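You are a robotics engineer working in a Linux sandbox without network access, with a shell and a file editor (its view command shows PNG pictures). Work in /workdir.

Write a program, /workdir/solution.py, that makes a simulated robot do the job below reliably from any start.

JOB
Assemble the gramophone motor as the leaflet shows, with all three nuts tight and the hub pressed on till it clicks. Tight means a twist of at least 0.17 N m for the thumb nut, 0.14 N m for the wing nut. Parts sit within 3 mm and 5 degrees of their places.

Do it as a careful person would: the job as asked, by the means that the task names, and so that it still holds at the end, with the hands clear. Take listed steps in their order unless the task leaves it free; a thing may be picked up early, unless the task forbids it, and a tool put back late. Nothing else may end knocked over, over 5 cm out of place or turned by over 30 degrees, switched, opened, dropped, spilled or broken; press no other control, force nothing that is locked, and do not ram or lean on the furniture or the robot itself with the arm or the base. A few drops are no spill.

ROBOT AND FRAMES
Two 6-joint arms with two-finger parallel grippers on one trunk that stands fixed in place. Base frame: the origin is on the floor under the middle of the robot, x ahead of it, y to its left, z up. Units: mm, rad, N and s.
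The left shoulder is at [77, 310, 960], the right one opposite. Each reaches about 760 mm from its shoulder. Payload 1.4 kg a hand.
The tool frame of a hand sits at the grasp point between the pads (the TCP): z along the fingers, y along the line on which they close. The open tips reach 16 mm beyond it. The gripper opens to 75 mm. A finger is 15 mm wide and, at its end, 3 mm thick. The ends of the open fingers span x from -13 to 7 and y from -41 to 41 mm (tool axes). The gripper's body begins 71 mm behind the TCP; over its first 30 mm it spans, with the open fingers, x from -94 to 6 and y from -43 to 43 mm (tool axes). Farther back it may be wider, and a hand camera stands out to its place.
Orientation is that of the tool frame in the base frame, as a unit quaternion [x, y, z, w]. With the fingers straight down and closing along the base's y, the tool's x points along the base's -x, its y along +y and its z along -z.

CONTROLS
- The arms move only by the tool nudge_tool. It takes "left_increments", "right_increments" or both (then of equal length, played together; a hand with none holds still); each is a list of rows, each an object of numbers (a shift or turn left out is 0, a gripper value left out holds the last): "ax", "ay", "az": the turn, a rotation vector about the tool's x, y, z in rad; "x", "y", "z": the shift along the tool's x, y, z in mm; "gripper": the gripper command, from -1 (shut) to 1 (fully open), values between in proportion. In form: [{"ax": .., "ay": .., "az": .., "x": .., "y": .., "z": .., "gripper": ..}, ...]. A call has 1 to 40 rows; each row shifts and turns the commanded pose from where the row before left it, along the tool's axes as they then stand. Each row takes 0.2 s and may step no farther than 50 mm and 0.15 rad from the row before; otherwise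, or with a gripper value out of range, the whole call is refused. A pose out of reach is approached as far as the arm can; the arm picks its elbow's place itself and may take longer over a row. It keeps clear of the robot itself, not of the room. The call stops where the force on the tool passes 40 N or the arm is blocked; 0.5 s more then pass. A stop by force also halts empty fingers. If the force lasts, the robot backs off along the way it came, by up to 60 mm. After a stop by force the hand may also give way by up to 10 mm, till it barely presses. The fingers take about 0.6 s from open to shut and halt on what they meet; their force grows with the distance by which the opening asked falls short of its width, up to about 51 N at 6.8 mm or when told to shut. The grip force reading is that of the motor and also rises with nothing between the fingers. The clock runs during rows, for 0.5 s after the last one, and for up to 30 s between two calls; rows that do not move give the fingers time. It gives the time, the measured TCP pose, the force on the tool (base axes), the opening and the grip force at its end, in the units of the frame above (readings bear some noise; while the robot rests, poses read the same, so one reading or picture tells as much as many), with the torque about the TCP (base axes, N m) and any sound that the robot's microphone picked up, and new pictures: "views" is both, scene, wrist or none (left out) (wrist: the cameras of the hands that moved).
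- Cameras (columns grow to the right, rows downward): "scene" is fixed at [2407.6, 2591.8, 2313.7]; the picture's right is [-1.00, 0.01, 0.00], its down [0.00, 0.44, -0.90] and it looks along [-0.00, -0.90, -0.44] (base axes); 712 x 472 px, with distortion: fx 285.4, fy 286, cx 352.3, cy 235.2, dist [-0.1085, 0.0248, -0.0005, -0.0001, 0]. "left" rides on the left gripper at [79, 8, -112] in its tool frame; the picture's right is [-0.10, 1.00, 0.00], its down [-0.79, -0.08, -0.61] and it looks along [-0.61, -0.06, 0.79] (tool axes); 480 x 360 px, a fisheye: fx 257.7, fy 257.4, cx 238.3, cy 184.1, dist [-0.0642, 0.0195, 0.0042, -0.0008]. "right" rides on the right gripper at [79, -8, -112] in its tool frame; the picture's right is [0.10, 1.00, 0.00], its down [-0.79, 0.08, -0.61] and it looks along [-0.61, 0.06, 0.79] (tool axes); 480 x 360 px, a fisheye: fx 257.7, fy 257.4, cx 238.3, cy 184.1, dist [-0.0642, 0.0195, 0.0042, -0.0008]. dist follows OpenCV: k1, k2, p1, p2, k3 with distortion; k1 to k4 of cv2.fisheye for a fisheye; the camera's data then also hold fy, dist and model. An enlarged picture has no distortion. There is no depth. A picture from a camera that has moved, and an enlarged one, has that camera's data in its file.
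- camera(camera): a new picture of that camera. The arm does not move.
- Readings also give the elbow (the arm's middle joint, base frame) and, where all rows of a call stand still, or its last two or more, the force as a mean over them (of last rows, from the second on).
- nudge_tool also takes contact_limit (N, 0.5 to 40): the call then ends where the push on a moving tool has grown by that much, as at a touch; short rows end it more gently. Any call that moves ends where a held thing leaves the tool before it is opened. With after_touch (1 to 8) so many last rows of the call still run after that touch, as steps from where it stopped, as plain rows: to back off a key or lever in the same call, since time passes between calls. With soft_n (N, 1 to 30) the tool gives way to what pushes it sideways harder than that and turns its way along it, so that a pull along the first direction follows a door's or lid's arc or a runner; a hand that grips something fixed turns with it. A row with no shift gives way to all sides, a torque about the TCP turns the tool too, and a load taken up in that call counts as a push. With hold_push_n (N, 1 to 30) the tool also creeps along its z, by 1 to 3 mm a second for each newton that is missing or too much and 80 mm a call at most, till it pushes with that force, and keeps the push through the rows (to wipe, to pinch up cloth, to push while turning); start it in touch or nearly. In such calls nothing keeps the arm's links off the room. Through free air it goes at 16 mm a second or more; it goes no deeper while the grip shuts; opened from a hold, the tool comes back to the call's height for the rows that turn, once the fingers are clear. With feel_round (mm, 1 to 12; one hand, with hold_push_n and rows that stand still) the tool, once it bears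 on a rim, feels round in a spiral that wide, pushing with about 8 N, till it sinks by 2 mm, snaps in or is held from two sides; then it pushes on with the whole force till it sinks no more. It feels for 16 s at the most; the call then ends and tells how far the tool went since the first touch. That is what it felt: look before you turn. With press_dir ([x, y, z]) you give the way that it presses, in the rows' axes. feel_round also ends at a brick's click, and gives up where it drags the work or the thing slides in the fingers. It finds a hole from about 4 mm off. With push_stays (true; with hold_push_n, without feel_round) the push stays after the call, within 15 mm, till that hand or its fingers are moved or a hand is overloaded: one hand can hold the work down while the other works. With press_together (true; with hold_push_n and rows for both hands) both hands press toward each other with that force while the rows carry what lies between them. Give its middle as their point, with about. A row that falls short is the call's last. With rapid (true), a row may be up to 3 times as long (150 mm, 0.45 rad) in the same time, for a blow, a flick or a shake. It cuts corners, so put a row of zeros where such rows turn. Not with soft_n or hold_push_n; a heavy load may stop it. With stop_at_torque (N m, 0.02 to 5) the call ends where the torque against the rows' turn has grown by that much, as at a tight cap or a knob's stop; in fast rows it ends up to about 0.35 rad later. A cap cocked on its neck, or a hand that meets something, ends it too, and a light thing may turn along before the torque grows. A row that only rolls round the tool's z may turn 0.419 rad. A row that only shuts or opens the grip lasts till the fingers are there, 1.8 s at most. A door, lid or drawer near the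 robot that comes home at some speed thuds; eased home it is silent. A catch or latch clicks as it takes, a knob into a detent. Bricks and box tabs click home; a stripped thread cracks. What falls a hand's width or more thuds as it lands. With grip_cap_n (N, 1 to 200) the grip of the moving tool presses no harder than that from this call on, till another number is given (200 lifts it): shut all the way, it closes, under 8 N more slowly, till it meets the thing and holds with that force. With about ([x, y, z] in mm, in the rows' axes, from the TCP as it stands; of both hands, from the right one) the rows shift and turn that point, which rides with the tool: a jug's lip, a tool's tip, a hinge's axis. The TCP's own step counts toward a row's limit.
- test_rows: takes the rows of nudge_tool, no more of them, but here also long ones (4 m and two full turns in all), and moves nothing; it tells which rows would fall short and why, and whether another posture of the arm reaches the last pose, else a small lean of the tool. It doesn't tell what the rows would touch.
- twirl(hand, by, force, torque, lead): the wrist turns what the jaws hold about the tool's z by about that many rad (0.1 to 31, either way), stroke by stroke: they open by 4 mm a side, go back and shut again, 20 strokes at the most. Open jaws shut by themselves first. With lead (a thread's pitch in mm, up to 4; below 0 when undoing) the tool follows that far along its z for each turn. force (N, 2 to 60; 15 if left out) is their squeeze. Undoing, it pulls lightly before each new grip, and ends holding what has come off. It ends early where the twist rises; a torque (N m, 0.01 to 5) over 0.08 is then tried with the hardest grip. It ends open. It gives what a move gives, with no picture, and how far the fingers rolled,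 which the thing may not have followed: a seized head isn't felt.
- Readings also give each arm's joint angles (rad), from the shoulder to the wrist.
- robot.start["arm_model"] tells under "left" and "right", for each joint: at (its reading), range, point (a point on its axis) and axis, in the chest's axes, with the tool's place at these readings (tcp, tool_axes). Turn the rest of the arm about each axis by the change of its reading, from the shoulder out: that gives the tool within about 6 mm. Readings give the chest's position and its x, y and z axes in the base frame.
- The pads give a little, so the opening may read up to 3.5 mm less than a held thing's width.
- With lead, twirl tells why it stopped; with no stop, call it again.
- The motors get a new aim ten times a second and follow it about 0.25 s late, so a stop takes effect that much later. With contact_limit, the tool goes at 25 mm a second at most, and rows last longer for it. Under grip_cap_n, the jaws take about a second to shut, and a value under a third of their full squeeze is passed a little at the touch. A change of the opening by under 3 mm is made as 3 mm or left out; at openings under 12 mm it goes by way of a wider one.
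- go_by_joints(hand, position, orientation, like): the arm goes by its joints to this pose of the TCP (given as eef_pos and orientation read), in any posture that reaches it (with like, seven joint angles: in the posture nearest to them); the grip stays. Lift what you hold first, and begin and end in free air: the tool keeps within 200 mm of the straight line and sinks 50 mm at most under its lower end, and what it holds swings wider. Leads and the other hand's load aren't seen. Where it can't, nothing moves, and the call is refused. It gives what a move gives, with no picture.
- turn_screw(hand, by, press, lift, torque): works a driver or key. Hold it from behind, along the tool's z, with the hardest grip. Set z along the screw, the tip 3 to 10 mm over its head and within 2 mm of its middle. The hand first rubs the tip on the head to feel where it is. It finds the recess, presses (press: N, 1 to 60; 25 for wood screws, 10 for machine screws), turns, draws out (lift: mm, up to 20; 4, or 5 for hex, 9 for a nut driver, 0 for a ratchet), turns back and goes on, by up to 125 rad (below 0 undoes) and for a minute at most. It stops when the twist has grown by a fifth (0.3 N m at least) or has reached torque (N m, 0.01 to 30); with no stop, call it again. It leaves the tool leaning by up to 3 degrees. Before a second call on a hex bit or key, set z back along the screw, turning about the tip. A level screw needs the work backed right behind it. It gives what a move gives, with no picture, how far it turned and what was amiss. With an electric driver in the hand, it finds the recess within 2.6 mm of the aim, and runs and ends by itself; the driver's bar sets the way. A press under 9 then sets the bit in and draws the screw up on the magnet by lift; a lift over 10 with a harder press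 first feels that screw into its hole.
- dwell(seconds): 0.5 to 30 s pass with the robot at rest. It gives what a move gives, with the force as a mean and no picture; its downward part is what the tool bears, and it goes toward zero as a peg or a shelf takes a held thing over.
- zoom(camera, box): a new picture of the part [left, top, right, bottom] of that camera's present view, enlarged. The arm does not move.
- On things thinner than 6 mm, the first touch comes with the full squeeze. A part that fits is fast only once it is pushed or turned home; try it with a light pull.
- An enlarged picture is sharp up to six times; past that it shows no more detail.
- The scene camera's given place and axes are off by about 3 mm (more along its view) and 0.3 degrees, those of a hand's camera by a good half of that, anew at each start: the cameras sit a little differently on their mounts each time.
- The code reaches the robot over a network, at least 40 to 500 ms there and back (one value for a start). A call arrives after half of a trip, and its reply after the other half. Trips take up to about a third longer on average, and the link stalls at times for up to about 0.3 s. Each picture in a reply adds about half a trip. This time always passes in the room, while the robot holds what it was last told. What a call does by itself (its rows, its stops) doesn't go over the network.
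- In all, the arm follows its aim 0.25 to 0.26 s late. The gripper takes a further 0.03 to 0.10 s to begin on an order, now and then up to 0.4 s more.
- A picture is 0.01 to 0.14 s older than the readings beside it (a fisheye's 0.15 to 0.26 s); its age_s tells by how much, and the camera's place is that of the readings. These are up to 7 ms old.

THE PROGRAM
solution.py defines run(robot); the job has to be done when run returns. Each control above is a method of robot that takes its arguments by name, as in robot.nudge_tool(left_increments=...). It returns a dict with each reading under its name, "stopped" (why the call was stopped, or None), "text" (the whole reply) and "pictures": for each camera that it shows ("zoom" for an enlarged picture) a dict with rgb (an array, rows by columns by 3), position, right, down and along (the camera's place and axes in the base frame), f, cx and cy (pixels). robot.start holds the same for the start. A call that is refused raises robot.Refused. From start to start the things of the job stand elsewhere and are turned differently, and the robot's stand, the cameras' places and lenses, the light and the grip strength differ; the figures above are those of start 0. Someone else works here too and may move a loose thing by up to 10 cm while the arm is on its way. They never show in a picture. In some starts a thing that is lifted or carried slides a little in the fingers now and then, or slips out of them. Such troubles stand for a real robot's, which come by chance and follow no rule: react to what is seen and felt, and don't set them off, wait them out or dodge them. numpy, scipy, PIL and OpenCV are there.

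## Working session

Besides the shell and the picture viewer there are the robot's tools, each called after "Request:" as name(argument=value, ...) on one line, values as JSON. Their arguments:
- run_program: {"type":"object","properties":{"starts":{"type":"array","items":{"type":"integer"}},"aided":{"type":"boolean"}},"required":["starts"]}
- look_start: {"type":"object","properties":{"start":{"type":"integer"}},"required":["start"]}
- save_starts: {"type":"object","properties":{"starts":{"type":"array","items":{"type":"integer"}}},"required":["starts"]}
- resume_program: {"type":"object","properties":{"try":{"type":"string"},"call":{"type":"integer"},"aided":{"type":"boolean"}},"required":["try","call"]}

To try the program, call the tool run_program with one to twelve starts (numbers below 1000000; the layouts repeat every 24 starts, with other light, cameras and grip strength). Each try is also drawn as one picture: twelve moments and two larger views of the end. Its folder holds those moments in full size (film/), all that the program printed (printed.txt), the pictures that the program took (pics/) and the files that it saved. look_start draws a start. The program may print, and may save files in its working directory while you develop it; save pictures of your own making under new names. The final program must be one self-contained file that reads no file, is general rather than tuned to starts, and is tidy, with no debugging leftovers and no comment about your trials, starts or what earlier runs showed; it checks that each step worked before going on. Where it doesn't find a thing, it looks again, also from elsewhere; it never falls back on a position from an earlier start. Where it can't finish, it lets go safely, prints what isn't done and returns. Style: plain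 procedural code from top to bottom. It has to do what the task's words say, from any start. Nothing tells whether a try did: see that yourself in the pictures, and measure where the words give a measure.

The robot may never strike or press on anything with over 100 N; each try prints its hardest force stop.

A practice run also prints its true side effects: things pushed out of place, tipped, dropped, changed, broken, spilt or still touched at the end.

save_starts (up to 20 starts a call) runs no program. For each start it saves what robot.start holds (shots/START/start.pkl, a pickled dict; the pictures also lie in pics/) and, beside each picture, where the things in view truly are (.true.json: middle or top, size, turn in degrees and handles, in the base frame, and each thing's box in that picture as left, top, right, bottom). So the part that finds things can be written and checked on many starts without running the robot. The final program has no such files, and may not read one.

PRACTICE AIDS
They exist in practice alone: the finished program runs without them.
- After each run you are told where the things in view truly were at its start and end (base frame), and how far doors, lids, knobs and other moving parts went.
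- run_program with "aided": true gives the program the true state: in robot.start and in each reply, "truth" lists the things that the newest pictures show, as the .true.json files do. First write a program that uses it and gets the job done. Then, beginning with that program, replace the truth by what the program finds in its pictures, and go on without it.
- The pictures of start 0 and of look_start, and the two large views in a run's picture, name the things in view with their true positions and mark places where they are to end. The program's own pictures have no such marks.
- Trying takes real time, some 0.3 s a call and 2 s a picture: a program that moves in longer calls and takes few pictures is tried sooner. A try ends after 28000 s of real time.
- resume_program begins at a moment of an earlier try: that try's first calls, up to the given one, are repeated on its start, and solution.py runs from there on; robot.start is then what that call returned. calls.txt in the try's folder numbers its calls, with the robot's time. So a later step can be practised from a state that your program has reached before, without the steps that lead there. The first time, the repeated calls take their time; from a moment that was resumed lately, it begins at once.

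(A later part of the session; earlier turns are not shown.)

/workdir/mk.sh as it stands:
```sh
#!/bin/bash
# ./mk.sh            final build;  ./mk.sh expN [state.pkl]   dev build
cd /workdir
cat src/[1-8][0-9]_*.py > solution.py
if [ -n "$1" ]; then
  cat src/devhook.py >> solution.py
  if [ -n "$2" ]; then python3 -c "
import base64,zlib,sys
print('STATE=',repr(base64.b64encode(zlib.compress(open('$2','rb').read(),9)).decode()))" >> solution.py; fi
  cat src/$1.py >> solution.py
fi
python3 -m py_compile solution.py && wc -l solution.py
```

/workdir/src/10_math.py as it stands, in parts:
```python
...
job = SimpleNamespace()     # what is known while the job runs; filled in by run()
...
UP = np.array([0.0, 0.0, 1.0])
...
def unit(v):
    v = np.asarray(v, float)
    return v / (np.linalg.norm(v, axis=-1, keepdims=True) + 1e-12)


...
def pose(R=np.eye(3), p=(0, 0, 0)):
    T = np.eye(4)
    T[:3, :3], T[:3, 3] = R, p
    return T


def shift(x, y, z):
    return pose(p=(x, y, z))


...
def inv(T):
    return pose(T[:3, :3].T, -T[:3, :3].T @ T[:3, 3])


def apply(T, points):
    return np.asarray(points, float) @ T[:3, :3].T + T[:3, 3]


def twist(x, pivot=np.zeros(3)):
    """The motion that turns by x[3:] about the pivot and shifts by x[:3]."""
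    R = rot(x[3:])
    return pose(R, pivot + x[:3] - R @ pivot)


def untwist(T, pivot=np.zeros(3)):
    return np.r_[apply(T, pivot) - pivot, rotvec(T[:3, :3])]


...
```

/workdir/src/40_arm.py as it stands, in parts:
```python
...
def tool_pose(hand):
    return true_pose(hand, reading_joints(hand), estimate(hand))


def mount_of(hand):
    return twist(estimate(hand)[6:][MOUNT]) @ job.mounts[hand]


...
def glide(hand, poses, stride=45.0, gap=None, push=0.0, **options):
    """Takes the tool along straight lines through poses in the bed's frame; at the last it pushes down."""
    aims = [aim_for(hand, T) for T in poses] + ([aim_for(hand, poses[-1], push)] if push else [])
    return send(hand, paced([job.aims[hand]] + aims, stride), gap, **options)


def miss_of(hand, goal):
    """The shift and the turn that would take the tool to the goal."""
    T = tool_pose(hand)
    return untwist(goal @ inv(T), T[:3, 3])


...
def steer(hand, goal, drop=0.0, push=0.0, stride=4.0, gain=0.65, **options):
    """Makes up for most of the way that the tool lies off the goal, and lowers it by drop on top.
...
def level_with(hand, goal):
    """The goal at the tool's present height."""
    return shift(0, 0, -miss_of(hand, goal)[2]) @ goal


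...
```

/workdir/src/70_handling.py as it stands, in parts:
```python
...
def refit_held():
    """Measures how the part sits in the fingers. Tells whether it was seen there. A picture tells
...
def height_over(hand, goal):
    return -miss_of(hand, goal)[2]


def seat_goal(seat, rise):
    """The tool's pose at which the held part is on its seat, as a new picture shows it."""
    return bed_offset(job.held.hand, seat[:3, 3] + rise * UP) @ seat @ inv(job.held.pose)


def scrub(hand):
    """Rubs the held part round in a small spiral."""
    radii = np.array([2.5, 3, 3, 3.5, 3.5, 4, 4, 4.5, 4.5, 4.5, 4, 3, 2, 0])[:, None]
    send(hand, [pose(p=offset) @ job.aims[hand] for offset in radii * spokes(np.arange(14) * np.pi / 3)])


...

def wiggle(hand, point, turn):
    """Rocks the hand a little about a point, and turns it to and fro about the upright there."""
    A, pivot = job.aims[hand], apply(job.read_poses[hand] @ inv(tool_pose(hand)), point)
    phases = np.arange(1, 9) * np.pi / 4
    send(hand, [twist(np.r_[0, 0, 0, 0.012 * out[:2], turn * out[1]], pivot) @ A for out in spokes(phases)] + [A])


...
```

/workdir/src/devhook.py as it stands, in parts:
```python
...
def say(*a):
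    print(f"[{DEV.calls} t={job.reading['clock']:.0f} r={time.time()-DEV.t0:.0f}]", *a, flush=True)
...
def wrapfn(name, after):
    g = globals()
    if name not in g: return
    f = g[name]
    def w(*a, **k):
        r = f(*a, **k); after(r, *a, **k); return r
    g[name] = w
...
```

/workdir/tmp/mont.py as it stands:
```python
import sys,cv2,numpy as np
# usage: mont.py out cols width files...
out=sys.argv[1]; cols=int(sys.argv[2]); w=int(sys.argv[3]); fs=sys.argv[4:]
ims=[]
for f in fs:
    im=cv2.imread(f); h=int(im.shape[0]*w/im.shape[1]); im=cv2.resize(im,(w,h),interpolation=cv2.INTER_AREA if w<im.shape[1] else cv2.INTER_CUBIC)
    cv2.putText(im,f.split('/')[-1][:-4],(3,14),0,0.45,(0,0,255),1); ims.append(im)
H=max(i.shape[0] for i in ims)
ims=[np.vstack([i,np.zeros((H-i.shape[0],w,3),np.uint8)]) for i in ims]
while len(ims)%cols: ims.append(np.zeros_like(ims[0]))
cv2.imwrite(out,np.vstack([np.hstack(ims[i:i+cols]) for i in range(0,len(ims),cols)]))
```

```bash
cd /workdir && cat src/devhook.py src/exp13.py tmp/dev.py tmp/hh.py tmp/lay.py
```

```text
# ======== DEV HOOK ========
import pickle, time, os, sys
np.set_printoptions(precision=2, suppress=True, linewidth=200)
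DEV = SimpleNamespace(calls=0, moves=[], n=0, t0=time.time(), last=None, pics=[])
class Spy:
    def __init__(s, r): s.r = r; s.start = r.start; s.Refused = r.Refused
    def __getattr__(s, name):
        def f(**k):
            DEV.calls += 1; rep = getattr(s.r, name)(**k); DEV.last = rep
            if name not in ('zoom', 'camera', 'test_rows'):
                DEV.moves.append(dict(call=DEV.calls, name=name, args=k, rep={a: b for a, b in rep.items() if a not in ('pictures', 'truth')}))
                if rep.get('stopped'): say('STOPPED', rep['stopped'])
            return rep
        return f
def say(*a):
    print(f"[{DEV.calls} t={job.reading['clock']:.0f} r={time.time()-DEV.t0:.0f}]", *a, flush=True)
def overlay(view, items, text='', k=2, blockers=()):
    im = cv2.resize((255 * (view.rgb[:, :, ::-1] / 255.) ** 0.75).astype(np.uint8), None, fx=k, fy=k, interpolation=cv2.INTER_CUBIC)
    for i, (m, T) in enumerate(items):
        e = outline(view, m, T, [o for j, o in enumerate(items) if j != i] + list(blockers), spacing=4)
        if not len(e): continue
        for p, w in zip(in_picture(view, e, T)[0], matches(view, e, T, 1.3)[2]):
            cv2.circle(im, tuple(np.round(((p + 0.5) * k - 0.5) * 8).astype(int)), 9, (0, 255, 0) if w > 0.3 else (255, 0, 255), -1, cv2.LINE_AA, 3)
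    im = np.ascontiguousarray(im[::-1, ::-1]); DEV.n += 1
    cv2.putText(im, f'{DEV.n} c{DEV.calls} {text}', (5, 32), 0, 1.1, (0, 0, 255), 2)
    cv2.imwrite(f'ov_{DEV.n:03d}.jpg', im, [cv2.IMWRITE_JPEG_QUALITY, 80]); return DEV.n
def mm_deg(x): return np.asarray(x) * [1, 1, 1, 1 / DEG, 1 / DEG, 1 / DEG]
_note_sight = note_sight
def note_sight(view, f, rounds=1):
    n = overlay(view, [(assembly(), f.pose)], 'bed')
    _note_sight(view, f, rounds)
    h, q, cam, piv, w = job.sights[-1]
    say(f'ov{n} sight {h} score {f.score:.2f} off', mm_deg(untwist(f.pose, f.pivot)), 'resid', mm_deg(untwist(true_camera(h, q, estimate(h)) @ inv(cam), piv)))
_hand_view = hand_view
def reading_pose(h): return job.read_poses[h]
def hand_view(hand, picture, rgb, f, centre):
    v = _hand_view(hand, picture, rgb, f, centre)
    DEV.pics.append(dict(call=DEV.calls, hand=hand, rgb=rgb, f=f, centre=centre, camera=v.camera, tool=v.tool, joints=v.joints, gap=gap_of(hand)))
    return v
def checkpoint(tag):
    job.dev_calls = DEV.calls
    pickle.dump({k: v for k, v in vars(job).items() if k not in ('robot', 'reading')}, open(f'state_{DEV.calls:04d}_{tag}.pkl', 'wb'))
    say('checkpoint', tag)
def restore(robot, blob):
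    import base64, zlib
    vars(job).update(pickle.loads(zlib.decompress(base64.b64decode(blob)))); job.robot = robot; note_reading(robot.start); DEV.calls = job.dev_calls
def dump():
    pickle.dump(dict(moves=DEV.moves, pics=DEV.pics), open('log.pkl', 'wb'))
def slack(h): return (aim_for(h, tool_pose(h)) - job.aims[h])[2, 3]
def F(h): return np.array(job.reading[h+'_ft_force'])
def wrapfn(name, after):
    g = globals()
    if name not in g: return
    f = g[name]
    def w(*a, **k):
        r = f(*a, **k); after(r, *a, **k); return r
    g[name] = w
def _after_steer(r, h, goal, drop=0.0, **k):
    DEV.goal = goal
    say(f'  steer drop {drop:.1f} miss', mm_deg(miss_of(h, goal)).round(1), f'z {tool_pose(h)[2,3]:.1f} slack {slack(h):.1f} Fz {F(h)[2]}')
wrapfn('steer', _after_steer)
_fit = fit
def fit(views, m, T, *a, **k):
    r = _fit(views, m, T, *a, **k); DEV.fit = (views[0], m, k.get('prior') if k.get('prior') is not None else T, r, k.get('blockers', ())); return r
_tfit = thorough_fit
def thorough_fit(views, m, T, *a, **k):
    r = _tfit(views, m, T, *a, **k); DEV.fit = (views[0], m, k.get('prior') if k.get('prior') is not None else T, r, k.get('blockers', ())); return r
def lag_weight(h):
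    q = reading_joints(h); th = job.things[job.held.name]; p = middle_of(th.solid, job.held.pose)
    z = np.array([apply(forward(h, q + dq), p)[2] for dq in np.vstack([np.zeros(6), 1e-5 * np.eye(6)])]); g = (z[1:] - z[0]) / 1e-5 / STIFFNESS
    lag = backward(h, job.aims[h]) - q; w = 1 / np.array([3, 8, 8, 8, 4, 4]) ** 2
    return (g * w) @ lag / ((g * w) @ g)
def _after_travel(r, h, goal, *a, **k):
    say('  travel miss', mm_deg(miss_of(h, goal)).round(1), 'F', F(h), 'gap', gap_of(h), f'weight {lag_weight(h):.1f}' if job.held else '')
wrapfn('travel', _after_travel)
def _after_take(r, name, mv):
    if job.held: say('  took', r, 'gap', gap_of(mv.hand), 'F', F(mv.hand), f'weight {lag_weight(mv.hand):.1f}')
wrapfn('take', _after_take)
def _show(tag):
    def after(res, *a, **k):
        v, m, T, r, bl = DEV.fit
        n = overlay(v, [(m, r.pose)], tag + ' ' + ' '.join(x for x in a if isinstance(x, str)), blockers=bl)
        DEV.pics[-1].update(tag=tag, args=[x for x in a if isinstance(x, str)], fit=r.pose, held=job.held and (job.held.name, job.held.pose), ov=n)
        say(f'ov{n}', tag, *[x for x in a if isinstance(x, str)], f'score {r.score:.2f}/{r.total:.0f} moved', mm_deg(untwist(r.pose @ inv(T), r.pivot)).round(1))
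    return after
for _n in ('refit', 'refit_held', 'bed_offset'): wrapfn(_n, _show(_n))
def refresh_parts():
    fresh = make_parts()
    for n in fresh:
        fresh[n].pose, fresh[n].fixed = job.things[n].pose, job.things[n].fixed
    job.things.update(fresh); job.things['surroundings'].solid = make_surroundings()
wrapfn('wiggle', lambda r, h, *a: say(f'  wiggled z {tool_pose(h)[2,3]:.1f} slack {slack(h):.1f}'))
wrapfn('lower', lambda r, *a: say(f'  lowered, height {r:.1f}'))
wrapfn('scrub', lambda r, h: say('  scrubbed', mm_deg(miss_of(h, DEV.goal)).round(1), f'z {tool_pose(h)[2,3]:.1f} slack {slack(h):.1f}'))
def run(robot):
    restore(Spy(robot), STATE)
    try:
        refresh_parts()
        for n in list(make_parts())[:8]:
          th=job.things[n]
          if th.fixed: continue
          for k in range(3):
            if job.held is None:
                mv=plan_move(n)
                if mv is None: say('NO MOVE',n); return
                say('=====',n,mv.hand,'cost %.2f'%mv.cost,'staging' if mv.rest is not None else '','yaw',round(heading(mv.start)/DEG),round(heading(mv.goal)/DEG))
                if not take(n,mv): say('take failed',gap_of(mv.hand)); return
                if mv.rest is not None: set_down(n,mv.goal); let_go(mv.rest); continue
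                job.mv=mv; checkpoint('held')
            else: mv=job.mv
            if not put(n,mv.goal): say('put failed'); checkpoint('fail'); refit_held(); seat_goal(mv.goal,0); return
            let_go(mv.goal); refit(mv.hand,n,3); th.pose=mv.goal; th.fixed=True; checkpoint(n.replace(' ','_')); break
        sight_bed(mv.hand,5)
    finally:
        dump()
import sys,pickle,time,json,glob
for _f in sorted(glob.glob('/workdir/src/[1-8][0-9]_*.py')): exec(compile(open(_f).read(),_f,'exec'))
np.set_printoptions(precision=2,suppress=True,linewidth=200)
def cam_pose(p):
    u,_,vt=np.linalg.svd(np.array([p['right'],p['down'],p['along']],float).T); return pose(u@vt,p['position'])
def rpose(r,h): return pose(Rotation.from_quat(r[h+'_orientation']).as_matrix(),r[h+'_eef_pos'])
def pview(p,cam=None): return make_view(p['rgb'],p['f'],(p['cx'],p['cy']),cam_pose(p) if cam is None else cam)
def sheet(ims,cols,out,w=None):
    w=w or ims[0].shape[1]
    ims=[cv2.resize(np.ascontiguousarray(i),(w,w*i.shape[0]//i.shape[1]),interpolation=cv2.INTER_AREA) for i in ims]
    H=max(i.shape[0] for i in ims); ims=[np.vstack([i,np.zeros((H-i.shape[0],w,3),np.uint8)]) for i in ims]
    while len(ims)%cols: ims.append(np.zeros_like(ims[0]))
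    cv2.imwrite(out,np.vstack([np.hstack(ims[i:i+cols]) for i in range(0,len(ims),cols)]))
def draw(view,items,k=2,text='',gamma=0.75,blockers=()):
    im=cv2.resize((255*(view.rgb[:,:,::-1]/255.)**gamma).astype(np.uint8),None,fx=k,fy=k,interpolation=cv2.INTER_CUBIC)
    for i,(m,T) in enumerate(items):
        e=outline(view,m,T,[o for j,o in enumerate(items) if j!=i]+list(blockers),spacing=4)
        if not len(e): continue
        uv=in_picture(view,e,T)[0]; w=matches(view,e,T,1.3)[2]
        for p,ww in zip(uv,w): cv2.circle(im,tuple(np.round(((p+0.5)*k-0.5)*8).astype(int)),8,(0,255,0) if ww>0.3 else (255,0,255),-1,cv2.LINE_AA,3)
    im=np.ascontiguousarray(im[::-1,::-1]); cv2.putText(im,text,(5,30),0,1,(0,0,255),2); return im
def bundle(build,g,free,views,Ts,widths=(5,4,3,2,1.5,1.3,1.3),gs=1.0,spread=(3,3,3,.03,.03,.03),group=None,blockers=None,pivots=None):
    """geometry fit; Ts are poses per group"""
    global steps_along
    g=dict(g); g0=dict(g); group=group or list(range(len(views))); T0=list(Ts); Ts=list(Ts); nf=len(free); orig=steps_along
    for width in widths:
        rec=[]
        def record(L): rec.append(orig(L)); return rec[-1]
        steps_along=record; m=build(g); ms=[]
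        for k in free:
            it=iter(rec); steps_along=lambda L: next(it); ms.append(build({**g,k:g[k]+0.01}))
        steps_along=orig
        m.edges[:,TOOTH]=np.arange(len(m.edges))
        H=np.zeros((nf+6*len(Ts),)*2); b=np.zeros(len(H)); sc=[]
        for i,v in enumerate(views):
            T=Ts[group[i]]; e=outline(v,m,T,blockers[i] if blockers else ())
            if len(e)<5: continue
            idx=e[:,TOOTH].astype(int); slope,r,w=matches(v,e,T,width); sc.append(w.mean()); w=w*e[:,CREASE]/(width+.5)**2
            J=np.zeros((len(e),len(H))); radial=unit(e[:,POINT]-m.edges[idx,POINT])
            for j,mm in enumerate(ms):
                d=mm.edges[idx,POINT]-m.edges[idx,POINT]+radial*(abs(mm.edges[idx,LIMB])-abs(m.edges[idx,LIMB]))[:,None]
                J[:,j]=((d@T[:3,:3].T)*slope).sum(1)/0.01
            piv=T0[group[i]][:3,3] if pivots is None else pivots[group[i]]
            J[:,nf+6*group[i]:nf+6*group[i]+6]=np.c_[slope,np.cross(apply(T,e[:,POINT])-piv,slope)]
            H+=J.T@(J*w[:,None]); b+=J.T@(w*r)
        W=np.r_[np.full(nf,1/gs**2),np.tile(1/np.square(spread),len(Ts))]
        P=[T0[i][:3,3] if pivots is None else pivots[i] for i in range(len(Ts))]
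        b-=W*np.concatenate([[g[k]-g0[k] for k in free]]+[untwist(T@inv(t0),p) for T,t0,p in zip(Ts,T0,P)])
        H+=np.diag(W); x=np.linalg.solve(H,b)
        for j,k in enumerate(free): g[k]+=x[j]
        Ts=[twist(x[nf+6*i:nf+6*i+6],P[i])@T for i,T in enumerate(Ts)]
    sd=np.sqrt(np.diag(np.linalg.inv(H)))
    print(' '.join(f'{k}={g[k]:.2f}({sd[j]:.2f})' for j,k in enumerate(free)),'score',np.round(np.mean(sc),2))
    return g,Ts
def undist(p,f=600,c=(240,240),n=480):
    u,v=np.meshgrid(np.arange(n),np.arange(n)); P=np.stack([(u-c[0])/f,(v-c[1])/f,np.ones_like(u)],-1).reshape(1,-1,3)
    K=np.array([[p['f'],0,p['cx']],[0,p['fy'],p['cy']],[0,0,1]])
    uv=cv2.fisheye.projectPoints(P,np.zeros(3),np.zeros(3),K,np.array(p['dist'][:4],float))[0].reshape(n,n,2).astype(np.float32)
    return dict(p,rgb=cv2.remap(p['rgb'],uv,None,cv2.INTER_CUBIC),f=f,cx=c[0],cy=c[1])
exec(open('/workdir/tmp/dev.py').read())
def pics(run): return pickle.load(open(f'/workdir/runs/{run}/log.pkl','rb'))['pics']
def mk(p):
    v=make_view(p['rgb'],p['f'],p['centre'],p['camera']); v.tool=p['tool']; v.blockers=[(make_hand(p['gap']),v.tool)]
    return in_tool_frame(v) if p.get('tag')=='refit_held' else v
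def crop(v,m,T,k=3,half=None,blockers=()):
    im=draw(v,[(m,T)],k=k,blockers=blockers); u=(480-project(v,apply(T,corners_of(m))))*k; a=np.maximum(u.min(0)-20,0).astype(int); b=(u.max(0)+20).astype(int)
    return im[a[1]:b[1],a[0]:b[0]]
import json,glob
for s in range(40):
    t=json.load(open(f'shots/{s}/pics/000_left.true.json'))['things']
    out=[]
    for th in t:
        if th['name'] in('second wheel','governor','pillar','bridge rest','turntable spindle','speed brake'): continue
        out.append(f"{th['name'][:5]}{th['name'][-2:]}{[int(x) for x in th['centre']]}y{int(th['yaw'])}t{th['tilt']}".replace(' ',''))
    if s<26: print(s,' '.join(out))
```

```bash
cd /workdir && cat runs/021_start1/printed.txt | cut -c1-170 | head -150
```

```text
[103 t=163 r=66] ===== second wheel right cost 1.37  yaw 15 75
[104 t=166 r=69]   travel miss [ 2.1  0.2 -4.5  0.2  0.1 -0. ] F [-9.1 -2.2 -2.4] gap 38.0 
[105 t=166 r=70] ov1 refit right second wheel score 0.52/519 moved [ 0.9  0.6  1.6 -0.  -0.2 -1.5]
[107 t=168 r=73] ov2 refit right second wheel score 0.56/878 moved [ 0.2  1.5  0.2 -0.1  0.4  0.1]
[108 t=170 r=74]   steer drop 0.0 miss [ 0.7 -0.2 -0.2 -0.3  0.3  0.2] z 69.5 slack 3.0 Fz 1.2
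[110 t=174 r=91]   took True gap 16.5 F [-0.8 -0.4 -3. ] weight 2.1
[110 t=174 r=91] checkpoint held
[111 t=177 r=97]   travel miss [ 0.1  0.5 -0.8 -0.  -0.3  0.3] F [4.1 2.3 0.8] gap 16.5 weight 1.3
[112 t=177 r=99] ov3 refit_held score 0.58/764 moved [-0.1  0.4  0.   0.4  0.1  0.4]
[113 t=177 r=102] ov4 bed_offset right score 0.70/678 moved [-0.3  0.   1.3  0.  -0.   0.1]
[114 t=180 r=106]   steer drop 0.0 miss [ 0.1  0.  -4.   0.1  0.2  0.5] z 155.1 slack 3.1 Fz 0.3
[115 t=180 r=108] ov5 bed_offset right score 0.69/670 moved [-0.4  0.4  1.1 -0.  -0.   0.1]
[116 t=182 r=112]   steer drop 8.0 miss [ 1.5  0.9  9.7  0.2 -0.  -0.2] z 145.3 slack 1.2 Fz 0.5
[117 t=183 r=113]   steer drop 0.5 miss [-0.9  0.6 -1.9 -0.   0.3 -0.1] z 147.2 slack 3.7 Fz -1.8
[118 t=184 r=116]   steer drop 0.5 miss [-0.5 -0.2 -0.3 -0.   0.3 -0.2] z 147.5 slack 4.5 Fz -0.7
[119 t=185 r=117]   steer drop 2.5 miss [ 0.  -0.9  2.1 -0.   0.  -0.3] z 145.4 slack 4.9 Fz -1.2
[120 t=186 r=121]   steer drop 2.1 miss [-1.2  1.   3.2  0.1  0.   0.4] z 142.2 slack 3.8 Fz -0.1
[121 t=186 r=122] ov6 refit_held score 0.55/762 moved [-0.  -0.   0.1 -0.   0.1  0.2]
[122 t=186 r=124] ov7 bed_offset right score 0.71/643 moved [ 0.1 -0.3  1.2 -0.   0.  -0. ]
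[123 t=189 r=127]   steer drop 4.3 miss [ 0.5 -0.7  5.1  0.1 -0.2  0.2] z 136.0 slack 1.9 Fz 0.9
[124 t=191 r=138]   steer drop 56.0 miss [-0.1 -0.5 52.3  0.1 -0.1 -0.1] z 83.7 slack 5.6 Fz -0.1
[125 t=192 r=141]   steer drop 5.1 miss [-0.2 -0.1  5.7  0.  -0.  -0. ] z 78.0 slack 4.9 Fz 0.0
[125 t=192 r=141]   lowered, height -0.1
[129 t=197 r=155] ov8 refit right second wheel score 0.52/831 moved [-0.2  0.9  0.7 -0.6 -0.8 -0.1]
[129 t=197 r=155] checkpoint second_wheel
[129 t=197 r=155] ===== governor right cost 1.27  yaw 0 75
[130 t=201 r=159]   travel miss [-1.5 -0.3 -4.1 -0.1  0.1 -0.2] F [ 3.7 -0.4 -0.6] gap 51.5 
[131 t=201 r=160] ov9 refit right governor score 0.66/503 moved [ 1.2  0.2  1.1  0.4 -0.1  0.1]
[133 t=203 r=163] ov10 refit right governor score 0.65/558 moved [-0.2 -0.1  0.5  0.1 -0.   0. ]
[134 t=205 r=165]   steer drop 0.0 miss [ 0.1 -0.7 -0.7 -0.2 -0.   0. ] z 70.8 slack 3.7 Fz -0.1
[136 t=209 r=177]   took True gap 31.0 F [ 0.6 -0.2 -2.5] weight 1.6
[136 t=209 r=177] checkpoint held
[137 t=212 r=182]   travel miss [-0.7  0.5  1.8  0.2 -0.3  0.2] F [ 1.3  0.8 -1.2] gap 31.0 weight 1.2
[138 t=212 r=183] ov11 refit_held score 0.53/506 moved [-0.4  0.3  0.3  1.  -0.4 -1.4]
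[139 t=212 r=185] ov12 bed_offset right score 0.70/781 moved [-0.3  1.   0.5  0.2 -0.1  0.2]
[140 t=215 r=187]   steer drop 0.0 miss [ 0.4  1.  -3.6  0.1  0.7 -0.5] z 155.8 slack 0.7 Fz 0.8
[141 t=215 r=188] ov13 bed_offset right score 0.70/776 moved [-0.2  0.4  0.4  0.2 -0.1  0.1]
[142 t=217 r=191]   steer drop 7.7 miss [ 0.7 -0.3  5.1  0.   0.1 -0. ] z 150.6 slack 3.3 Fz -0.9
[143 t=218 r=193]   steer drop 3.7 miss [ 0.5 -0.   3.2  0.   0.1 -0.1] z 147.4 slack 3.8 Fz -0.2
[144 t=219 r=195]   steer drop 3.2 miss [ 0.  -0.1  3.1  0.1  0.1 -0.1] z 144.3 slack 3.9 Fz 0.3
[145 t=219 r=197] ov14 refit_held score 0.52/514 moved [-0.   0.1  0.   0.1  0.  -0.1]
[146 t=219 r=199] ov15 bed_offset right score 0.72/734 moved [-0.1 -0.1  0.3  0.2 -0.1  0. ]
[147 t=222 r=205]   steer drop 2.9 miss [-0.3  0.6  4.5  0.2 -0.1  0.2] z 140.0 slack 2.5 Fz -0.6
[148 t=224 r=212]   steer drop 58.5 miss [ 0.5  0.2 57.5  0.1  0.1  0.1] z 82.4 slack 3.5 Fz -0.2
[149 t=225 r=216]   steer drop 5.0 miss [ 0.   0.1  3.2  0.   0.3 -0.2] z 79.2 slack 5.3 Fz 2.1
[149 t=225 r=216]   lowered, height 0.3
[153 t=230 r=229] ov16 refit right governor score 0.62/467 moved [ 0.5 -0.6  0.8  0.6 -0.3  0. ]
[153 t=230 r=229] checkpoint governor
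[153 t=230 r=229] ===== brake right cost 2.70  yaw 0 0
[154 t=234 r=232]   travel miss [-0.  -1.9  1.7  0.1 -0.3 -0.5] F [ 2.2 -0.3  0.7] gap 34.0 
[155 t=234 r=233] ov17 refit right brake score 0.80/892 moved [ 0.2  0.4  1.3  0.5 -0.8 -0.1]
[157 t=236 r=236] ov18 refit right brake score 0.80/885 moved [-0.1 -0.4 -0.5  0.1 -0.6 -0. ]
[158 t=238 r=238]   steer drop 0.0 miss [-0.3  0.3 -3.6 -0.1 -0.2 -0.1] z 63.1 slack 2.9 Fz 0.6
[159 t=239 r=238]   steer drop 0.0 miss [ 0.2  0.4 -0.5  0.  -0.1 -0. ] z 60.0 slack 2.7 Fz 1.5
[161 t=242 r=244]   took True gap 13.0 F [-0.4 -1.  -2. ] weight 0.7
[161 t=242 r=244] checkpoint held
[162 t=246 r=251]   travel miss [-2.   1.7 -3.8 -0.3 -0.3 -0.4] F [-0.2  0.3  2.3] gap 13.0 weight 1.7
[163 t=246 r=252] ov19 refit_held score 0.61/710 moved [-0.3  0.3 -0.4  0.2  0.8  0.2]
[164 t=246 r=255] ov20 bed_offset right score 0.70/918 moved [-0.2  0.4  0.5  0.1 -0.2  0. ]
[165 t=249 r=259]   steer drop 0.0 miss [ 1.   1.7 -1.4  0.3 -0.3  0.3] z 83.3 slack 2.5 Fz -0.1
[166 t=249 r=261] ov21 bed_offset right score 0.70/878 moved [-0.4  0.7  0.6  0.1 -0.3  0.1]
[167 t=251 r=265]   steer drop 5.4 miss [-0.6 -0.5  5.2  0.   0.1  0.2] z 78.3 slack 3.0 Fz -0.3
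[168 t=252 r=271]   steer drop 4.0 miss [-2.5  0.4  1.3 -0.1  0.3  0.4] z 77.0 slack 5.7 Fz 2.4
[169 t=253 r=279]   steer drop 1.3 miss [-1.9 -0.5 -0.1 -0.1  0.3 -0. ] z 77.1 slack 7.1 Fz 2.3
[170 t=253 r=282] ov22 refit_held score 0.58/707 moved [-0.1  0.2  0.3 -0.3  0.3 -0.6]
[171 t=253 r=287] ov23 bed_offset right score 0.69/877 moved [-0.3 -0.2  0.1  0.2 -0.2  0.1]
[172 t=256 r=294]   steer drop 0.6 miss [-1.9 -1.3 -0.5 -0.1  0.4 -0.7] z 76.9 slack 7.4 Fz 2.4
[173 t=257 r=302]   steer drop -0.4 miss [-2.3 -1.5  0.1 -0.3  0.7  0.1] z 76.8 slack 6.8 Fz 0.5
[174 t=258 r=307]   steer drop 0.2 miss [-2.  -1.1 -0.2 -0.4  0.6  0.2] z 77.0 slack 7.2 Fz -0.7
[175 t=259 r=313]   steer drop -0.2 miss [ 2.4  0.1  0.4  0.2 -0.2 -0. ] z 76.6 slack 6.5 Fz 0.0
[176 t=260 r=319]   steer drop 0.5 miss [ 3.   0.7  2.3  0.3 -0.4 -0. ] z 74.3 slack 4.8 Fz 0.3
[177 t=261 r=325]   steer drop 2.2 miss [ 1.9  1.8  1.9  0.3 -0.4 -0. ] z 72.4 slack 5.1 Fz -0.1
[178 t=262 r=330]   steer drop 1.9 miss [-0.4  1.8  2.4 -0.1 -0.4  0.1] z 70.0 slack 4.6 Fz 0.1
[179 t=263 r=335]   steer drop 0.5 miss [ 1.3 -1.3  1.5  0.2 -0.4 -0.1] z 68.5 slack 3.6 Fz -0.2
[180 t=264 r=339]   steer drop 3.1 miss [ 1.1 -0.7  0.9  0.2 -0.3  0. ] z 67.6 slack 5.9 Fz 2.1
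[181 t=265 r=344]   steer drop 3.0 miss [ 0.5  0.   0.2  0.1 -0.2 -0.2] z 67.4 slack 8.7 Fz 5.4
[181 t=265 r=344]   lowered, height 0.6
[185 t=270 r=355] ov24 refit right brake score 0.63/890 moved [-1.  -0.   1.5  0.1 -1.  -0.6]
[185 t=270 r=355] checkpoint brake
[185 t=270 r=356] ===== left pillar right cost 1.93  yaw 15 75
[186 t=273 r=358]   travel miss [ 2.2 -0.1  0.9  0.4 -0.  -0. ] F [0.6 1.5 1.5] gap 36.0 
[187 t=273 r=359] ov25 refit right left pillar score 0.79/435 moved [ 0.5 -0.   0.8  0.4 -0.4 -0. ]
[189 t=275 r=362] ov26 refit right left pillar score 0.80/435 moved [ 0.9 -0.  -0.  -0.2  0.9  0.1]
[190 t=277 r=363]   steer drop 0.0 miss [ 1.9 -0.2 -0.8  0.1  0.1  0. ] z 57.2 slack 2.0 Fz 1.6
[191 t=278 r=364]   steer drop 0.0 miss [ 0.6 -0.1  0.4 -0.   0.1  0.1] z 56.1 slack 1.6 Fz -0.3
[193 t=282 r=373]   took True gap 14.2 F [ 2.3  1.3 -2.8] weight 0.9
[193 t=282 r=373] checkpoint held
[194 t=285 r=379]   travel miss [ 0.3  0.3 -2.5  0.2 -0.   0. ] F [-2.8 -3.9 -0.7] gap 14.2 weight 1.3
[195 t=285 r=380] ov27 refit_held score 0.79/294 moved [ 0.5  0.3 -0.5  0.1  0.3 -0.2]
[196 t=285 r=381] ov28 bed_offset right score 0.71/471 moved [-1.1  0.5  0.5 -0.2 -0.1  0. ]
[197 t=288 r=384]   steer drop 0.0 miss [ 1.3  1.5  2.5  0.4 -0.6 -0.1] z 154.3 slack -1.9 Fz -0.4
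[198 t=288 r=385] ov29 bed_offset right score 0.74/621 moved [-0.4 -0.3  0.8 -0.2 -0.1 -0.1]
[199 t=289 r=387]   steer drop 1.1 miss [ 0.9  0.3  0.9  0.2 -0.4 -0. ] z 153.2 slack -1.8 Fz -0.2
[200 t=291 r=389]   steer drop 5.0 miss [ 1.   0.2  7.3  0.  -0.2 -0. ] z 145.9 slack -4.1 Fz -0.1
[201 t=294 r=403]   steer drop 86.0 miss [-0.   0.1 77.2 -0.4  0.6  0.1] z 68.8 slack 4.7 Fz 0.3
[202 t=296 r=409]   steer drop 5.0 miss [ 0.2 -0.4  4.4 -0.2  0.4 -0.1] z 64.3 slack 5.3 Fz 0.4
[202 t=296 r=409]   lowered, height 0.3
[206 t=300 r=421] ov30 refit right left pillar score 0.65/331 moved [ 0.1 -1.   1.6  0.3 -0.3  0. ]
[206 t=300 r=421] checkpoint left_pillar
[206 t=300 r=422] ===== right pillar right cost 1.09  yaw 30 -60
[207 t=304 r=425]   travel miss [-1.4  2.1 -1.  -0.   0.3 -0.1] F [2.3 0.1 1.7] gap 36.2 
[208 t=304 r=426] ov31 refit right right pillar score 0.83/434 moved [ 0.4 -0.3  0.3 -0.  -0.   0. ]
[210 t=307 r=428] ov32 refit right right pillar score 0.80/434 moved [-0.1 -0.7  0.6  0.1 -0.   0. ]
[211 t=308 r=430]   steer drop 0.0 miss [ 0.3  0.4 -1.2  0.   0.1 -0.2] z 58.1 slack 4.4 Fz 1.2
[212 t=309 r=431]   steer drop 0.0 miss [ 1.3  1.   1.4  0.  -0.3  0.1] z 55.6 slack 2.9 Fz 0.4
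[213 t=310 r=432]   steer drop 0.0 miss [-0.7  0.9  1.2  0.  -0.1  0.2] z 55.8 slack 2.0 Fz -0.6
[214 t=312 r=433]   steer drop 0.0 miss [ 0.5 -0.8  2.2  0.  -0.2  0. ] z 54.8 slack 0.1 Fz 0.2
[216 t=315 r=449]   took True gap 14.5 F [-4.3 -0.5 -2.7] weight 0.6
[216 t=315 r=449] checkpoint held
[217 t=319 r=458]   travel miss [ 0.8  4.2  0.1  0.3 -0.3 -0.4] F [ 4.1  1.7 -0.1] gap 14.5 weight 1.0
[218 t=319 r=459] ov33 refit_held score 0.60/240 moved [-2.6  0.6  2.4 -0.   1.4 -0.1]
[219 t=319 r=461] ov34 bed_offset right score 0.69/876 moved [0.4 2.  1.5 0.3 0.1 0.1]
[220 t=321 r=466]   steer drop 0.0 miss [-0.8  0.3 -2.  -0.4 -0.1  0.1] z 160.6 slack 0.8 Fz -0.7
[221 t=321 r=467] ov35 bed_offset right score 0.69/880 moved [0.5 2.1 1.1 0.3 0.1 0.1]
[222 t=323 r=471]   steer drop 6.0 miss [-1.8  0.4  4.8 -0.3  0.1  0.2] z 155.3 slack 1.5 Fz 0.7
[223 t=324 r=474]   steer drop 1.2 miss [ 0.3  0.3  3.7 -0.1 -0.1  0.1] z 151.6 slack -1.1 Fz 0.4
[224 t=326 r=479]   steer drop 5.0 miss [ 0.3  0.7  1.8 -0.2  0.1  0.3] z 149.8 slack 2.1 Fz 0.9
[225 t=327 r=488]   steer drop 4.9 miss [ 0.7 -0.4  0.7  0.   0.3 -0.1] z 149.1 slack 6.3 Fz 5.0
[226 t=327 r=490] ov36 refit_held score 0.59/240 moved [ 0.   0.1 -0.1 -0.1 -0.1 -0. ]
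[227 t=327 r=495] ov37 bed_offset right score 0.67/884 moved [0.8 1.9 0.9 0.3 0.2 0.1]
[228 t=329 r=502]   steer drop 0.7 miss [ 0.8 -0.6  0.1 -0.1  0.4 -0.1] z 149.0 slack 6.9 Fz 1.1
[229 t=330 r=510]   steer drop 0.1 miss [-0.2  0.7 -0.   0.   0.  -0.1] z 149.0 slack 7.0 Fz 0.3
[230 t=331 r=515]   steer drop 0.0 miss [-1.1 -0.8 -0.1  0.   0.1  0. ] z 149.1 slack 7.1 Fz 0.2
[231 t=332 r=521]   steer drop -0.1 miss [-0.5 -0.6 -0.5 -0.1  0.4  0.2] z 149.6 slack 7.5 Fz 2.7
[232 t=333 r=526]   steer drop -0.5 miss [ 1.7 -1.3  0.6 -0.   0.1  0.1] z 149.0 slack 6.4 Fz -1.1
[233 t=334 r=531]   steer drop 0.6 miss [ 1.8  0.6 -0.   0.1 -0.4 -0.3] z 149.0 slack 7.0 Fz -0.7
[234 t=336 r=535]   steer drop -0.0 miss [-0.4  1.6 -0.1  0.2 -0.4  0.1] z 149.1 slack 7.1 Fz -0.2
[235 t=336 r=540]   steer drop -0.1 miss [-1.2  0.5 -0.5  0.   0.1  0. ] z 149.6 slack 7.5 Fz 3.5
[235 t=336 r=540] put failed
[235 t=336 r=540] checkpoint fail
[236 t=336 r=542] ov38 refit_held score 0.58/240 moved [ 0.  0. -0.  0. -0. -0.]
[237 t=336 r=545] ov39 bed_offset right score 0.66/1053 moved [0.4 2.6 0.8 0.3 0.1 0. ]
```

```bash
cd /workdir && cat runs/022_start1/printed.txt | cut -c1-170; ls runs/022_start1
```

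```text
[206 t=300 r=321] ===== right pillar right cost 1.09  yaw 30 -60
[207 t=304 r=324]   travel miss [-0.7  1.6 -0.8  0.  -0.2 -0.3] F [-5.5 -0.7 -2. ] gap 36.2 
[208 t=304 r=325] ov1 refit right right pillar score 0.78/434 moved [ 0.4 -0.2  0.5 -0.2  0.2  0.1]
[210 t=307 r=327] ov2 refit right right pillar score 0.76/434 moved [-0.2 -0.7  0.8  0.1 -0.1  0. ]
[211 t=308 r=329]   steer drop 0.0 miss [ 0.3  0.7 -1.7  0.   0.2 -0.2] z 59.0 slack 4.4 Fz 1.2
[213 t=312 r=339]   took True gap 14.5 F [ 0.7  0.1 -3.5] weight 0.8
[213 t=312 r=339] checkpoint held
[214 t=315 r=345]   travel miss [-0.2  3.3  1.6  0.4 -0.5  0.1] F [7.5 1.6 1.1] gap 14.5 weight 1.3
[215 t=315 r=346] ov3 refit_held score 0.60/249 moved [-0.2  0.3  0.1 -0.1 -0.3 -0.3]
[216 t=315 r=348] ov4 bed_offset right score 0.68/874 moved [0.4 1.8 1.4 0.3 0.1 0. ]
[217 t=318 r=350]   steer drop 0.0 miss [-0.3  1.5 -2.8  0.2  0.2 -0.2] z 163.1 slack 0.1 Fz 0.6
[218 t=318 r=352] ov5 bed_offset right score 0.68/886 moved [0.4 2.3 1.3 0.4 0.1 0.1]
[219 t=320 r=354]   steer drop 6.7 miss [ 0.9 -0.6  5.7 -0.2  0.3 -0.2] z 157.1 slack 0.9 Fz -0.1
[220 t=321 r=356]   steer drop 1.0 miss [-0.1 -0.6 -0.2 -0.1  0.2 -0.2] z 157.3 slack 2.1 Fz -1.9
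[221 t=323 r=361]   steer drop 8.2 miss [-0.6 -0.6  4.6 -0.1  0.6  0.1] z 152.7 slack 10.5 Fz 4.9
[222 t=326 r=377]   scrubbed [-0.7 -1.1  4.3 -0.1  0.5  0.1] z 153.0 slack 10.8
[223 t=327 r=382]   steer drop 0.7 miss [-1.2  0.1  0.3 -0.   0.3  0.1] z 152.8 slack 11.1 Fz 3.3
[224 t=331 r=399]   scrubbed [-1.  -0.1  0.3 -0.2  0.2  0.1] z 152.7 slack 11.1
[225 t=332 r=405]   steer drop 0.7 miss [-1.   0.1 -0.1 -0.2  0.4  0.2] z 152.8 slack 11.9 Fz 5.0
[226 t=336 r=426]   scrubbed [-0.5 -0.4  0.2 -0.2  0.3 -0.1] z 152.5 slack 11.6
[227 t=337 r=435]   steer drop 0.7 miss [ 0.7 -0.8 -0.1 -0.1  0.   0. ] z 152.7 slack 12.4 Fz 0.6
[228 t=340 r=457]   scrubbed [-0.1 -1.6 -0.  -0.  -0.3 -0.2] z 152.6 slack 12.3
[229 t=342 r=464]   steer drop 0.7 miss [-1.5  1.7 -0.1 -0.2  0.6  0.4] z 152.6 slack 13.1 Fz 4.7
[230 t=345 r=485]   scrubbed [-1.4  1.  -0.2  0.1  0.5  0.1] z 152.8 slack 13.2
[230 t=345 r=485] put failed
[230 t=345 r=485] checkpoint fail
[231 t=345 r=487] ov6 refit_held score 0.52/242 moved [-0.5 -0.   0.   0.  -0.3  0.2]
[232 t=345 r=490] ov7 bed_offset right score 0.66/1076 moved [ 0.4  0.7  0.3  0.2  0.2 -0.1]
calls.txt
film
film.png
log.pkl
ov_001.jpg
ov_002.jpg
ov_003.jpg
ov_004.jpg
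ov_005.jpg
ov_006.jpg
ov_007.jpg
pics
printed.txt
solution.py
state_0213_held.pkl
state_0230_fail.pkl
```

```bash
cd /workdir && python3 tmp/mont.py tmp/m.jpg 2 800 runs/022_start1/ov_005.jpg runs/022_start1/ov_007.jpg
```

```text
(no output)
```

View /workdir/tmp/m.jpg

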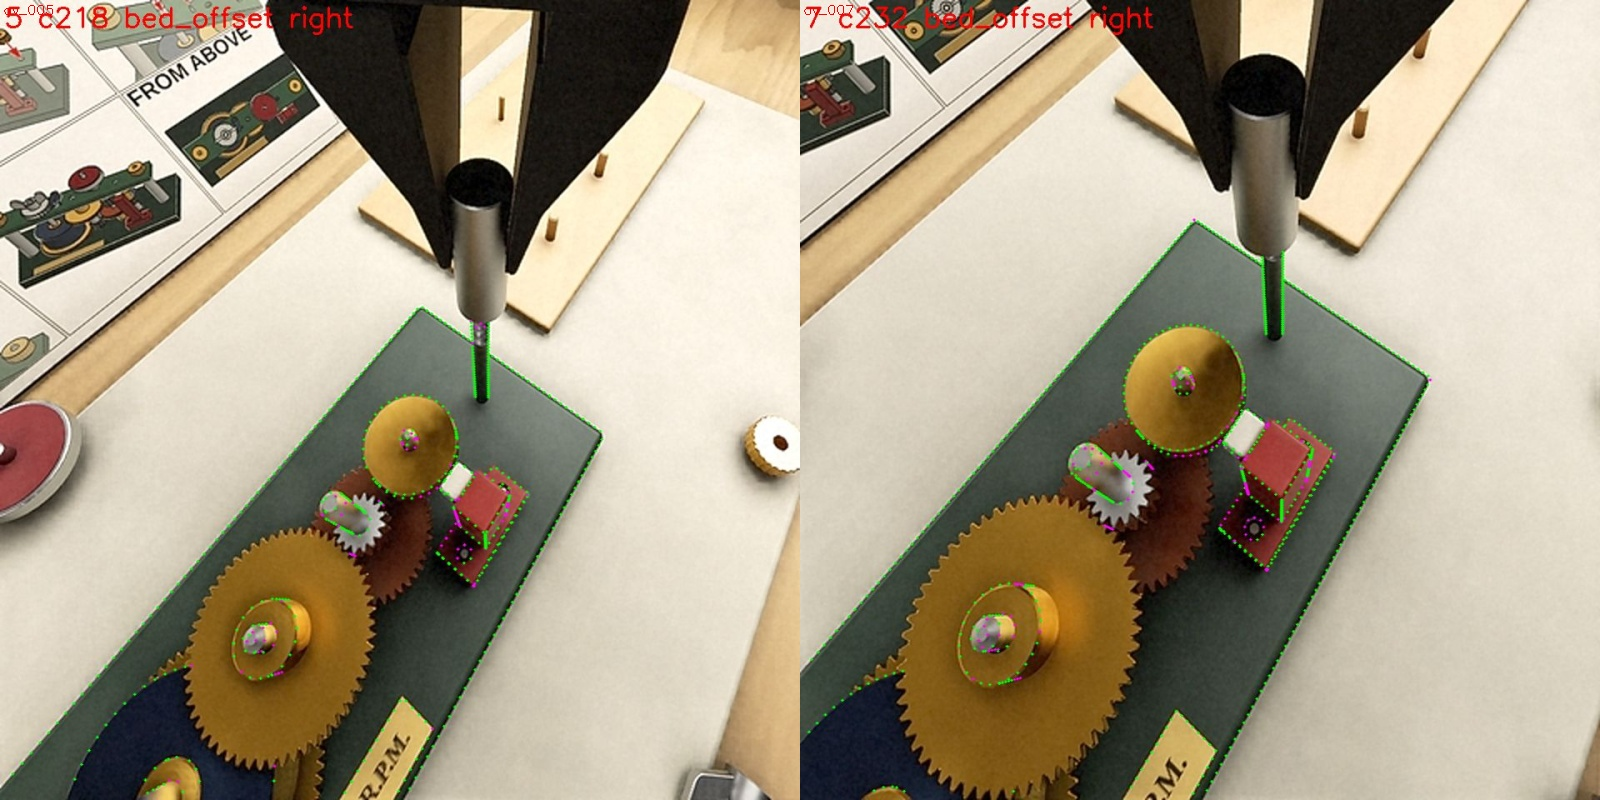

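```bash
cd /workdir && python3 - <<'E'
s=open('src/70_handling.py').read()
a=s.index('def scrub(hand):'); b=s.index('def wiggle(')
new='''def touch_down(goal, rise):
    """Lowers the held part squarely till it is on its post or bears on the tip. Tells if it went on."""
    hand = job.held.hand
    for _ in range(5):
        steer(hand, level_with(hand, goal), drop=np.clip(height_over(hand, goal) - rise - 2.5, 0.3, 6))
        if np.linalg.norm(miss_of(hand, goal)[:2]) < 0.7 and height_over(hand, goal) < rise + 5:
            break
    steer(hand, level_with(hand, goal), drop=max(height_over(hand, goal) - rise + 4, 3), push=1.5, stride=3)
    return height_over(hand, goal) < max(rise - 4, 0.5 * rise)


def thread_on(seat, rise):
    """Brings the held part onto its post. Gives the tool's pose for the seat, or None if it did not go on.
    Where it bears on the tip, both are equally far from the camera, so a picture then shows the miss."""
    held, hand = job.held, job.held.hand
    refit_held()
    steer(hand, shift(0, 0, rise + 9) @ seat_goal(seat, rise), gain=0.8)
    goal = seat_goal(seat, rise)
    foot = held.pose[:3, 3]
    ray = goal[:3, :3] @ unit(foot - mount_of(hand)[:3, 3])
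    ahead = unit(ray * [1, 1, 0])
    for along, across in ((0, 0), (0, 0), (0, 0), (1.5, 0), (-1.5, 0), (0, 1.3), (0, -1.3), (3, 0), (-3, 0)):
        offset = along * ahead + across * np.cross(UP, ahead)
        if touch_down(pose(p=offset) @ goal, rise):
            return pose(p=offset) @ goal
        T = tool_pose(hand)
        miss = untwist(shift(0, 0, rise) @ seat_goal(seat, rise) @ inv(T), apply(T, foot))
        miss[:3] -= np.clip(miss[2] / ray[2], -5, 5) * ray - offset
        height = np.clip(height_over(hand, goal) - rise + 0.5, -2, 3)
        goal = twist(np.r_[0.7 * np.clip(miss[:2], -4, 4), height, 0, 0, 0.7 * miss[5]], apply(goal, foot)) @ goal
        glide(hand, [T, shift(0, 0, 12) @ T], stride=5)
    return None


'''
s=s[:a]+new+s[b:]
open('src/70_handling.py','w').write(s)
s=open('src/devhook.py').read()
s+='''wrapfn('touch_down', lambda r, *a: say('  touch_down', r, 'goal', a[0][:3,3]))
'''
open('src/devhook.py','w').write(s)
E
./mk.sh exp13 runs/021_start1/state_0206_left_pillar.pkl
```

```text
1605 solution.py
```

Request:
resume_program(try="021_start1", call=206)

```text
start 1: the program ran to its end; ended at 377 s after 47 calls; force stops 0; side effects: gm bridge is still touched; picture: runs/023_start1/film.png
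truly, at the start (base frame, mm): spring barrel middle [664.0, 239.0, 756.0], turned 113.0 degrees; second wheel middle [570.0, -220.0, 788.0], turned -90.0 degrees; turntable spindle middle [570.0, -370.0, 805.0], turned -90.0 degrees; governor middle [570.0, -300.0, 789.0], turned -90.0 degrees; speed brake middle [497.0, -360.0, 790.0], turned -90.0 degrees; pillar middle [490.0, -235.0, 791.0], turned -90.0 degrees; pillar middle [490.0, -295.0, 791.0], turned -90.0 degrees; motor bridge middle [475.0, 233.0, 771.0], turned -90.0 degrees; pawl middle [361.0, 141.0, 757.0], turned 121.0 degrees; ratchet wheel middle [558.0, 176.0, 756.0], turned 27.0 degrees; thumb nut middle [344.0, -198.0, 759.0], turned -60.0 degrees; thumb nut middle [367.0, 208.0, 759.0], turned -106.0 degrees; wing nut middle [314.0, -77.0, 750.0], turned -179.0 degrees; turntable hub middle [615.0, 6.0, 768.0], turned -164.0 degrees; bridge rest middle [475.0, 233.0, 757.0], turned -90.0 degrees; peg board middle [530.0, -295.0, 767.0], turned -90.0 degrees
truly, at the end (base frame, mm): spring barrel middle [465.0, 15.0, 786.0], turned 69.0 degrees; second wheel middle [465.0, -30.0, 798.0], turned -29.0 degrees; turntable spindle middle [465.0, -66.0, 813.0], turned -60.0 degrees; governor middle [465.0, -94.0, 799.0], turned -16.0 degrees; speed brake middle [437.0, -94.0, 798.0], turned -90.0 degrees; pillar middle [465.0, 65.0, 799.0], turned -35.0 degrees; pillar middle [465.0, -136.0, 799.0], turned -173.0 degrees; motor bridge middle [466.0, -34.0, 853.0], turned -89.0 degrees; pawl middle [361.0, 141.0, 757.0], turned 121.0 degrees; ratchet wheel middle [558.0, 176.0, 756.0], turned 27.0 degrees; thumb nut middle [344.0, -198.0, 759.0], turned -60.0 degrees; thumb nut middle [367.0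, 208.0, 759.0], turned -106.0 degrees; wing nut middle [313.0, -77.0, 749.0], turned -180.0 degrees; turntable hub middle [615.0, 6.0, 768.0], turned -164.0 degrees; motor bed middle [465.0, -35.0, 804.0], turned -90.0 degrees; repair board middle [475.0, -35.0, 746.0], turned -90.0 degrees
 [-1.2  2.3 -3.   0.1  0.2  0.1] z 164.9 slack 1.3 Fz 1.0
[218 t=318 r=36] ov5 bed_offset right score 0.69/894 moved [0.5 2.2 1.2 0.4 0.1 0.1]
[219 t=320 r=39]   steer drop 6.0 miss [ 0.1 -0.1  6.   0.2  0.1  0.1] z 158.3 slack 0.7 Fz 0.8
[220 t=321 r=41]   steer drop 3.2 miss [0.1 0.1 2.9 0.1 0.2 0.1] z 155.4 slack 1.0 Fz 0.4
[221 t=323 r=46]   steer drop 6.8 miss [-0.1  1.5 12.8  0.3  0.   0.2] z 142.6 slack -0.3 Fz -0.2
[221 t=323 r=46]   touch_down True goal [ -0.77 -95.95  65.6 ]
[224 t=331 r=89]   wiggled z 63.7 slack 7.2
[224 t=331 r=89]   lowered, height -1.9
[228 t=336 r=105] ov6 refit right right pillar score 0.75/391 moved [ 1.7 -0.9  0.9  0.2 -0.2 -0. ]
[228 t=336 r=105] checkpoint right_pillar
[228 t=336 r=105] ===== bridge left cost 2.22  yaw 0 0
[230 t=343 r=111]   travel miss [-0.8 -1.6 -1.5  0.  -0.   0.1] F [-1.2  0.1  1.3] gap 59.8 
[231 t=343 r=112] ov7 refit left bridge score 0.73/435 moved [ 0.3 -0.4  1.4  0.   0.  -0.1]
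[233 t=345 r=116] ov8 refit left bridge score 0.74/441 moved [-0.3  0.6  0.1  0.   0.   0.1]
[234 t=347 r=117]   steer drop 0.0 miss [ 1.4  0.5  0.5 -0.2 -0.4  0. ] z 23.2 slack 1.5 Fz 1.3
[236 t=350 r=128]   took True gap 39.8 F [ 0.4  0.5 -2.6] weight 2.8
[236 t=350 r=128] checkpoint held
[237 t=354 r=134]   travel miss [ 2.4  1.7 -2.1  0.1 -0.4  0.3] F [-2.6  2.6 -3.1] gap 39.8 weight 1.5
[238 t=354 r=136] ov9 refit_held score 0.79/403 moved [-0.2  0.1 -0.1 -0.  -0.2  0.1]
[239 t=354 r=138] ov10 bed_offset left score 0.88/104 moved [ 0.2 -0.3  0.4 -0.1 -0.   0.2]
[240 t=356 r=140]   steer drop 0.0 miss [-0.4  0.3  0.5 -0.2  0.4  0.1] z 126.8 slack 0.5 Fz -1.9
[241 t=356 r=142] ov11 bed_offset left score 0.92/206 moved [-0.2  4.5  7.1  0.2  0.5  0.2]
[242 t=358 r=144]   steer drop 0.3 miss [-1.2  0.9  1.3 -0.1  0.3 -0. ] z 125.5 slack -0.7 Fz -2.0
[243 t=359 r=146]   steer drop 0.3 miss [-0.1 -0.6  1.7 -0.2 -0.2 -0.1] z 123.9 slack -2.1 Fz -0.8
[244 t=361 r=151]   steer drop 3.0 miss [ 0.7 -1.3  3.6 -0.1 -0.1 -0.1] z 120.3 slack 3.8 Fz -0.9
[244 t=361 r=151]   touch_down True goal [-0.46  7.72 97.01]
[247 t=367 r=195]   wiggled z 117.1 slack 33.2
[249 t=371 r=220]   wiggled z 103.6 slack 27.9
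[251 t=375 r=245]   wiggled z 103.8 slack 36.3
[251 t=375 r=245]   lowered, height 6.8
[251 t=375 r=245] put failed
[251 t=375 r=245] checkpoint fail
[252 t=375 r=248] ov12 refit_held score 0.43/405 moved [ 0.1  0.   0.1  0.  -0.3 -0.9]
[253 t=375 r=252] ov13 bed_offset left score 0.85/314 moved [-0.8  0.2 -0.6  0.2  0.  -0.1]
```

```bash
cd /workdir && ls runs | tail -3 && ls runs/023_start1 && python3 tmp/mont.py tmp/m.jpg 3 530 runs/023_start1/ov_007.jpg runs/023_start1/ov_009.jpg runs/023_start1/ov_010.jpg runs/023_start1/ov_011.jpg runs/023_start1/ov_012.jpg runs/023_start1/ov_013.jpg
```

```text
021_start1
022_start1
023_start1
calls.txt
film
film.png
log.pkl
ov_001.jpg
ov_002.jpg
ov_003.jpg
ov_004.jpg
ov_005.jpg
ov_006.jpg
ov_007.jpg
ov_008.jpg
ov_009.jpg
ov_010.jpg
ov_011.jpg
ov_012.jpg
ov_013.jpg
pics
printed.txt
solution.py
state_0213_held.pkl
state_0228_right_pillar.pkl
state_0236_held.pkl
state_0251_fail.pkl
```

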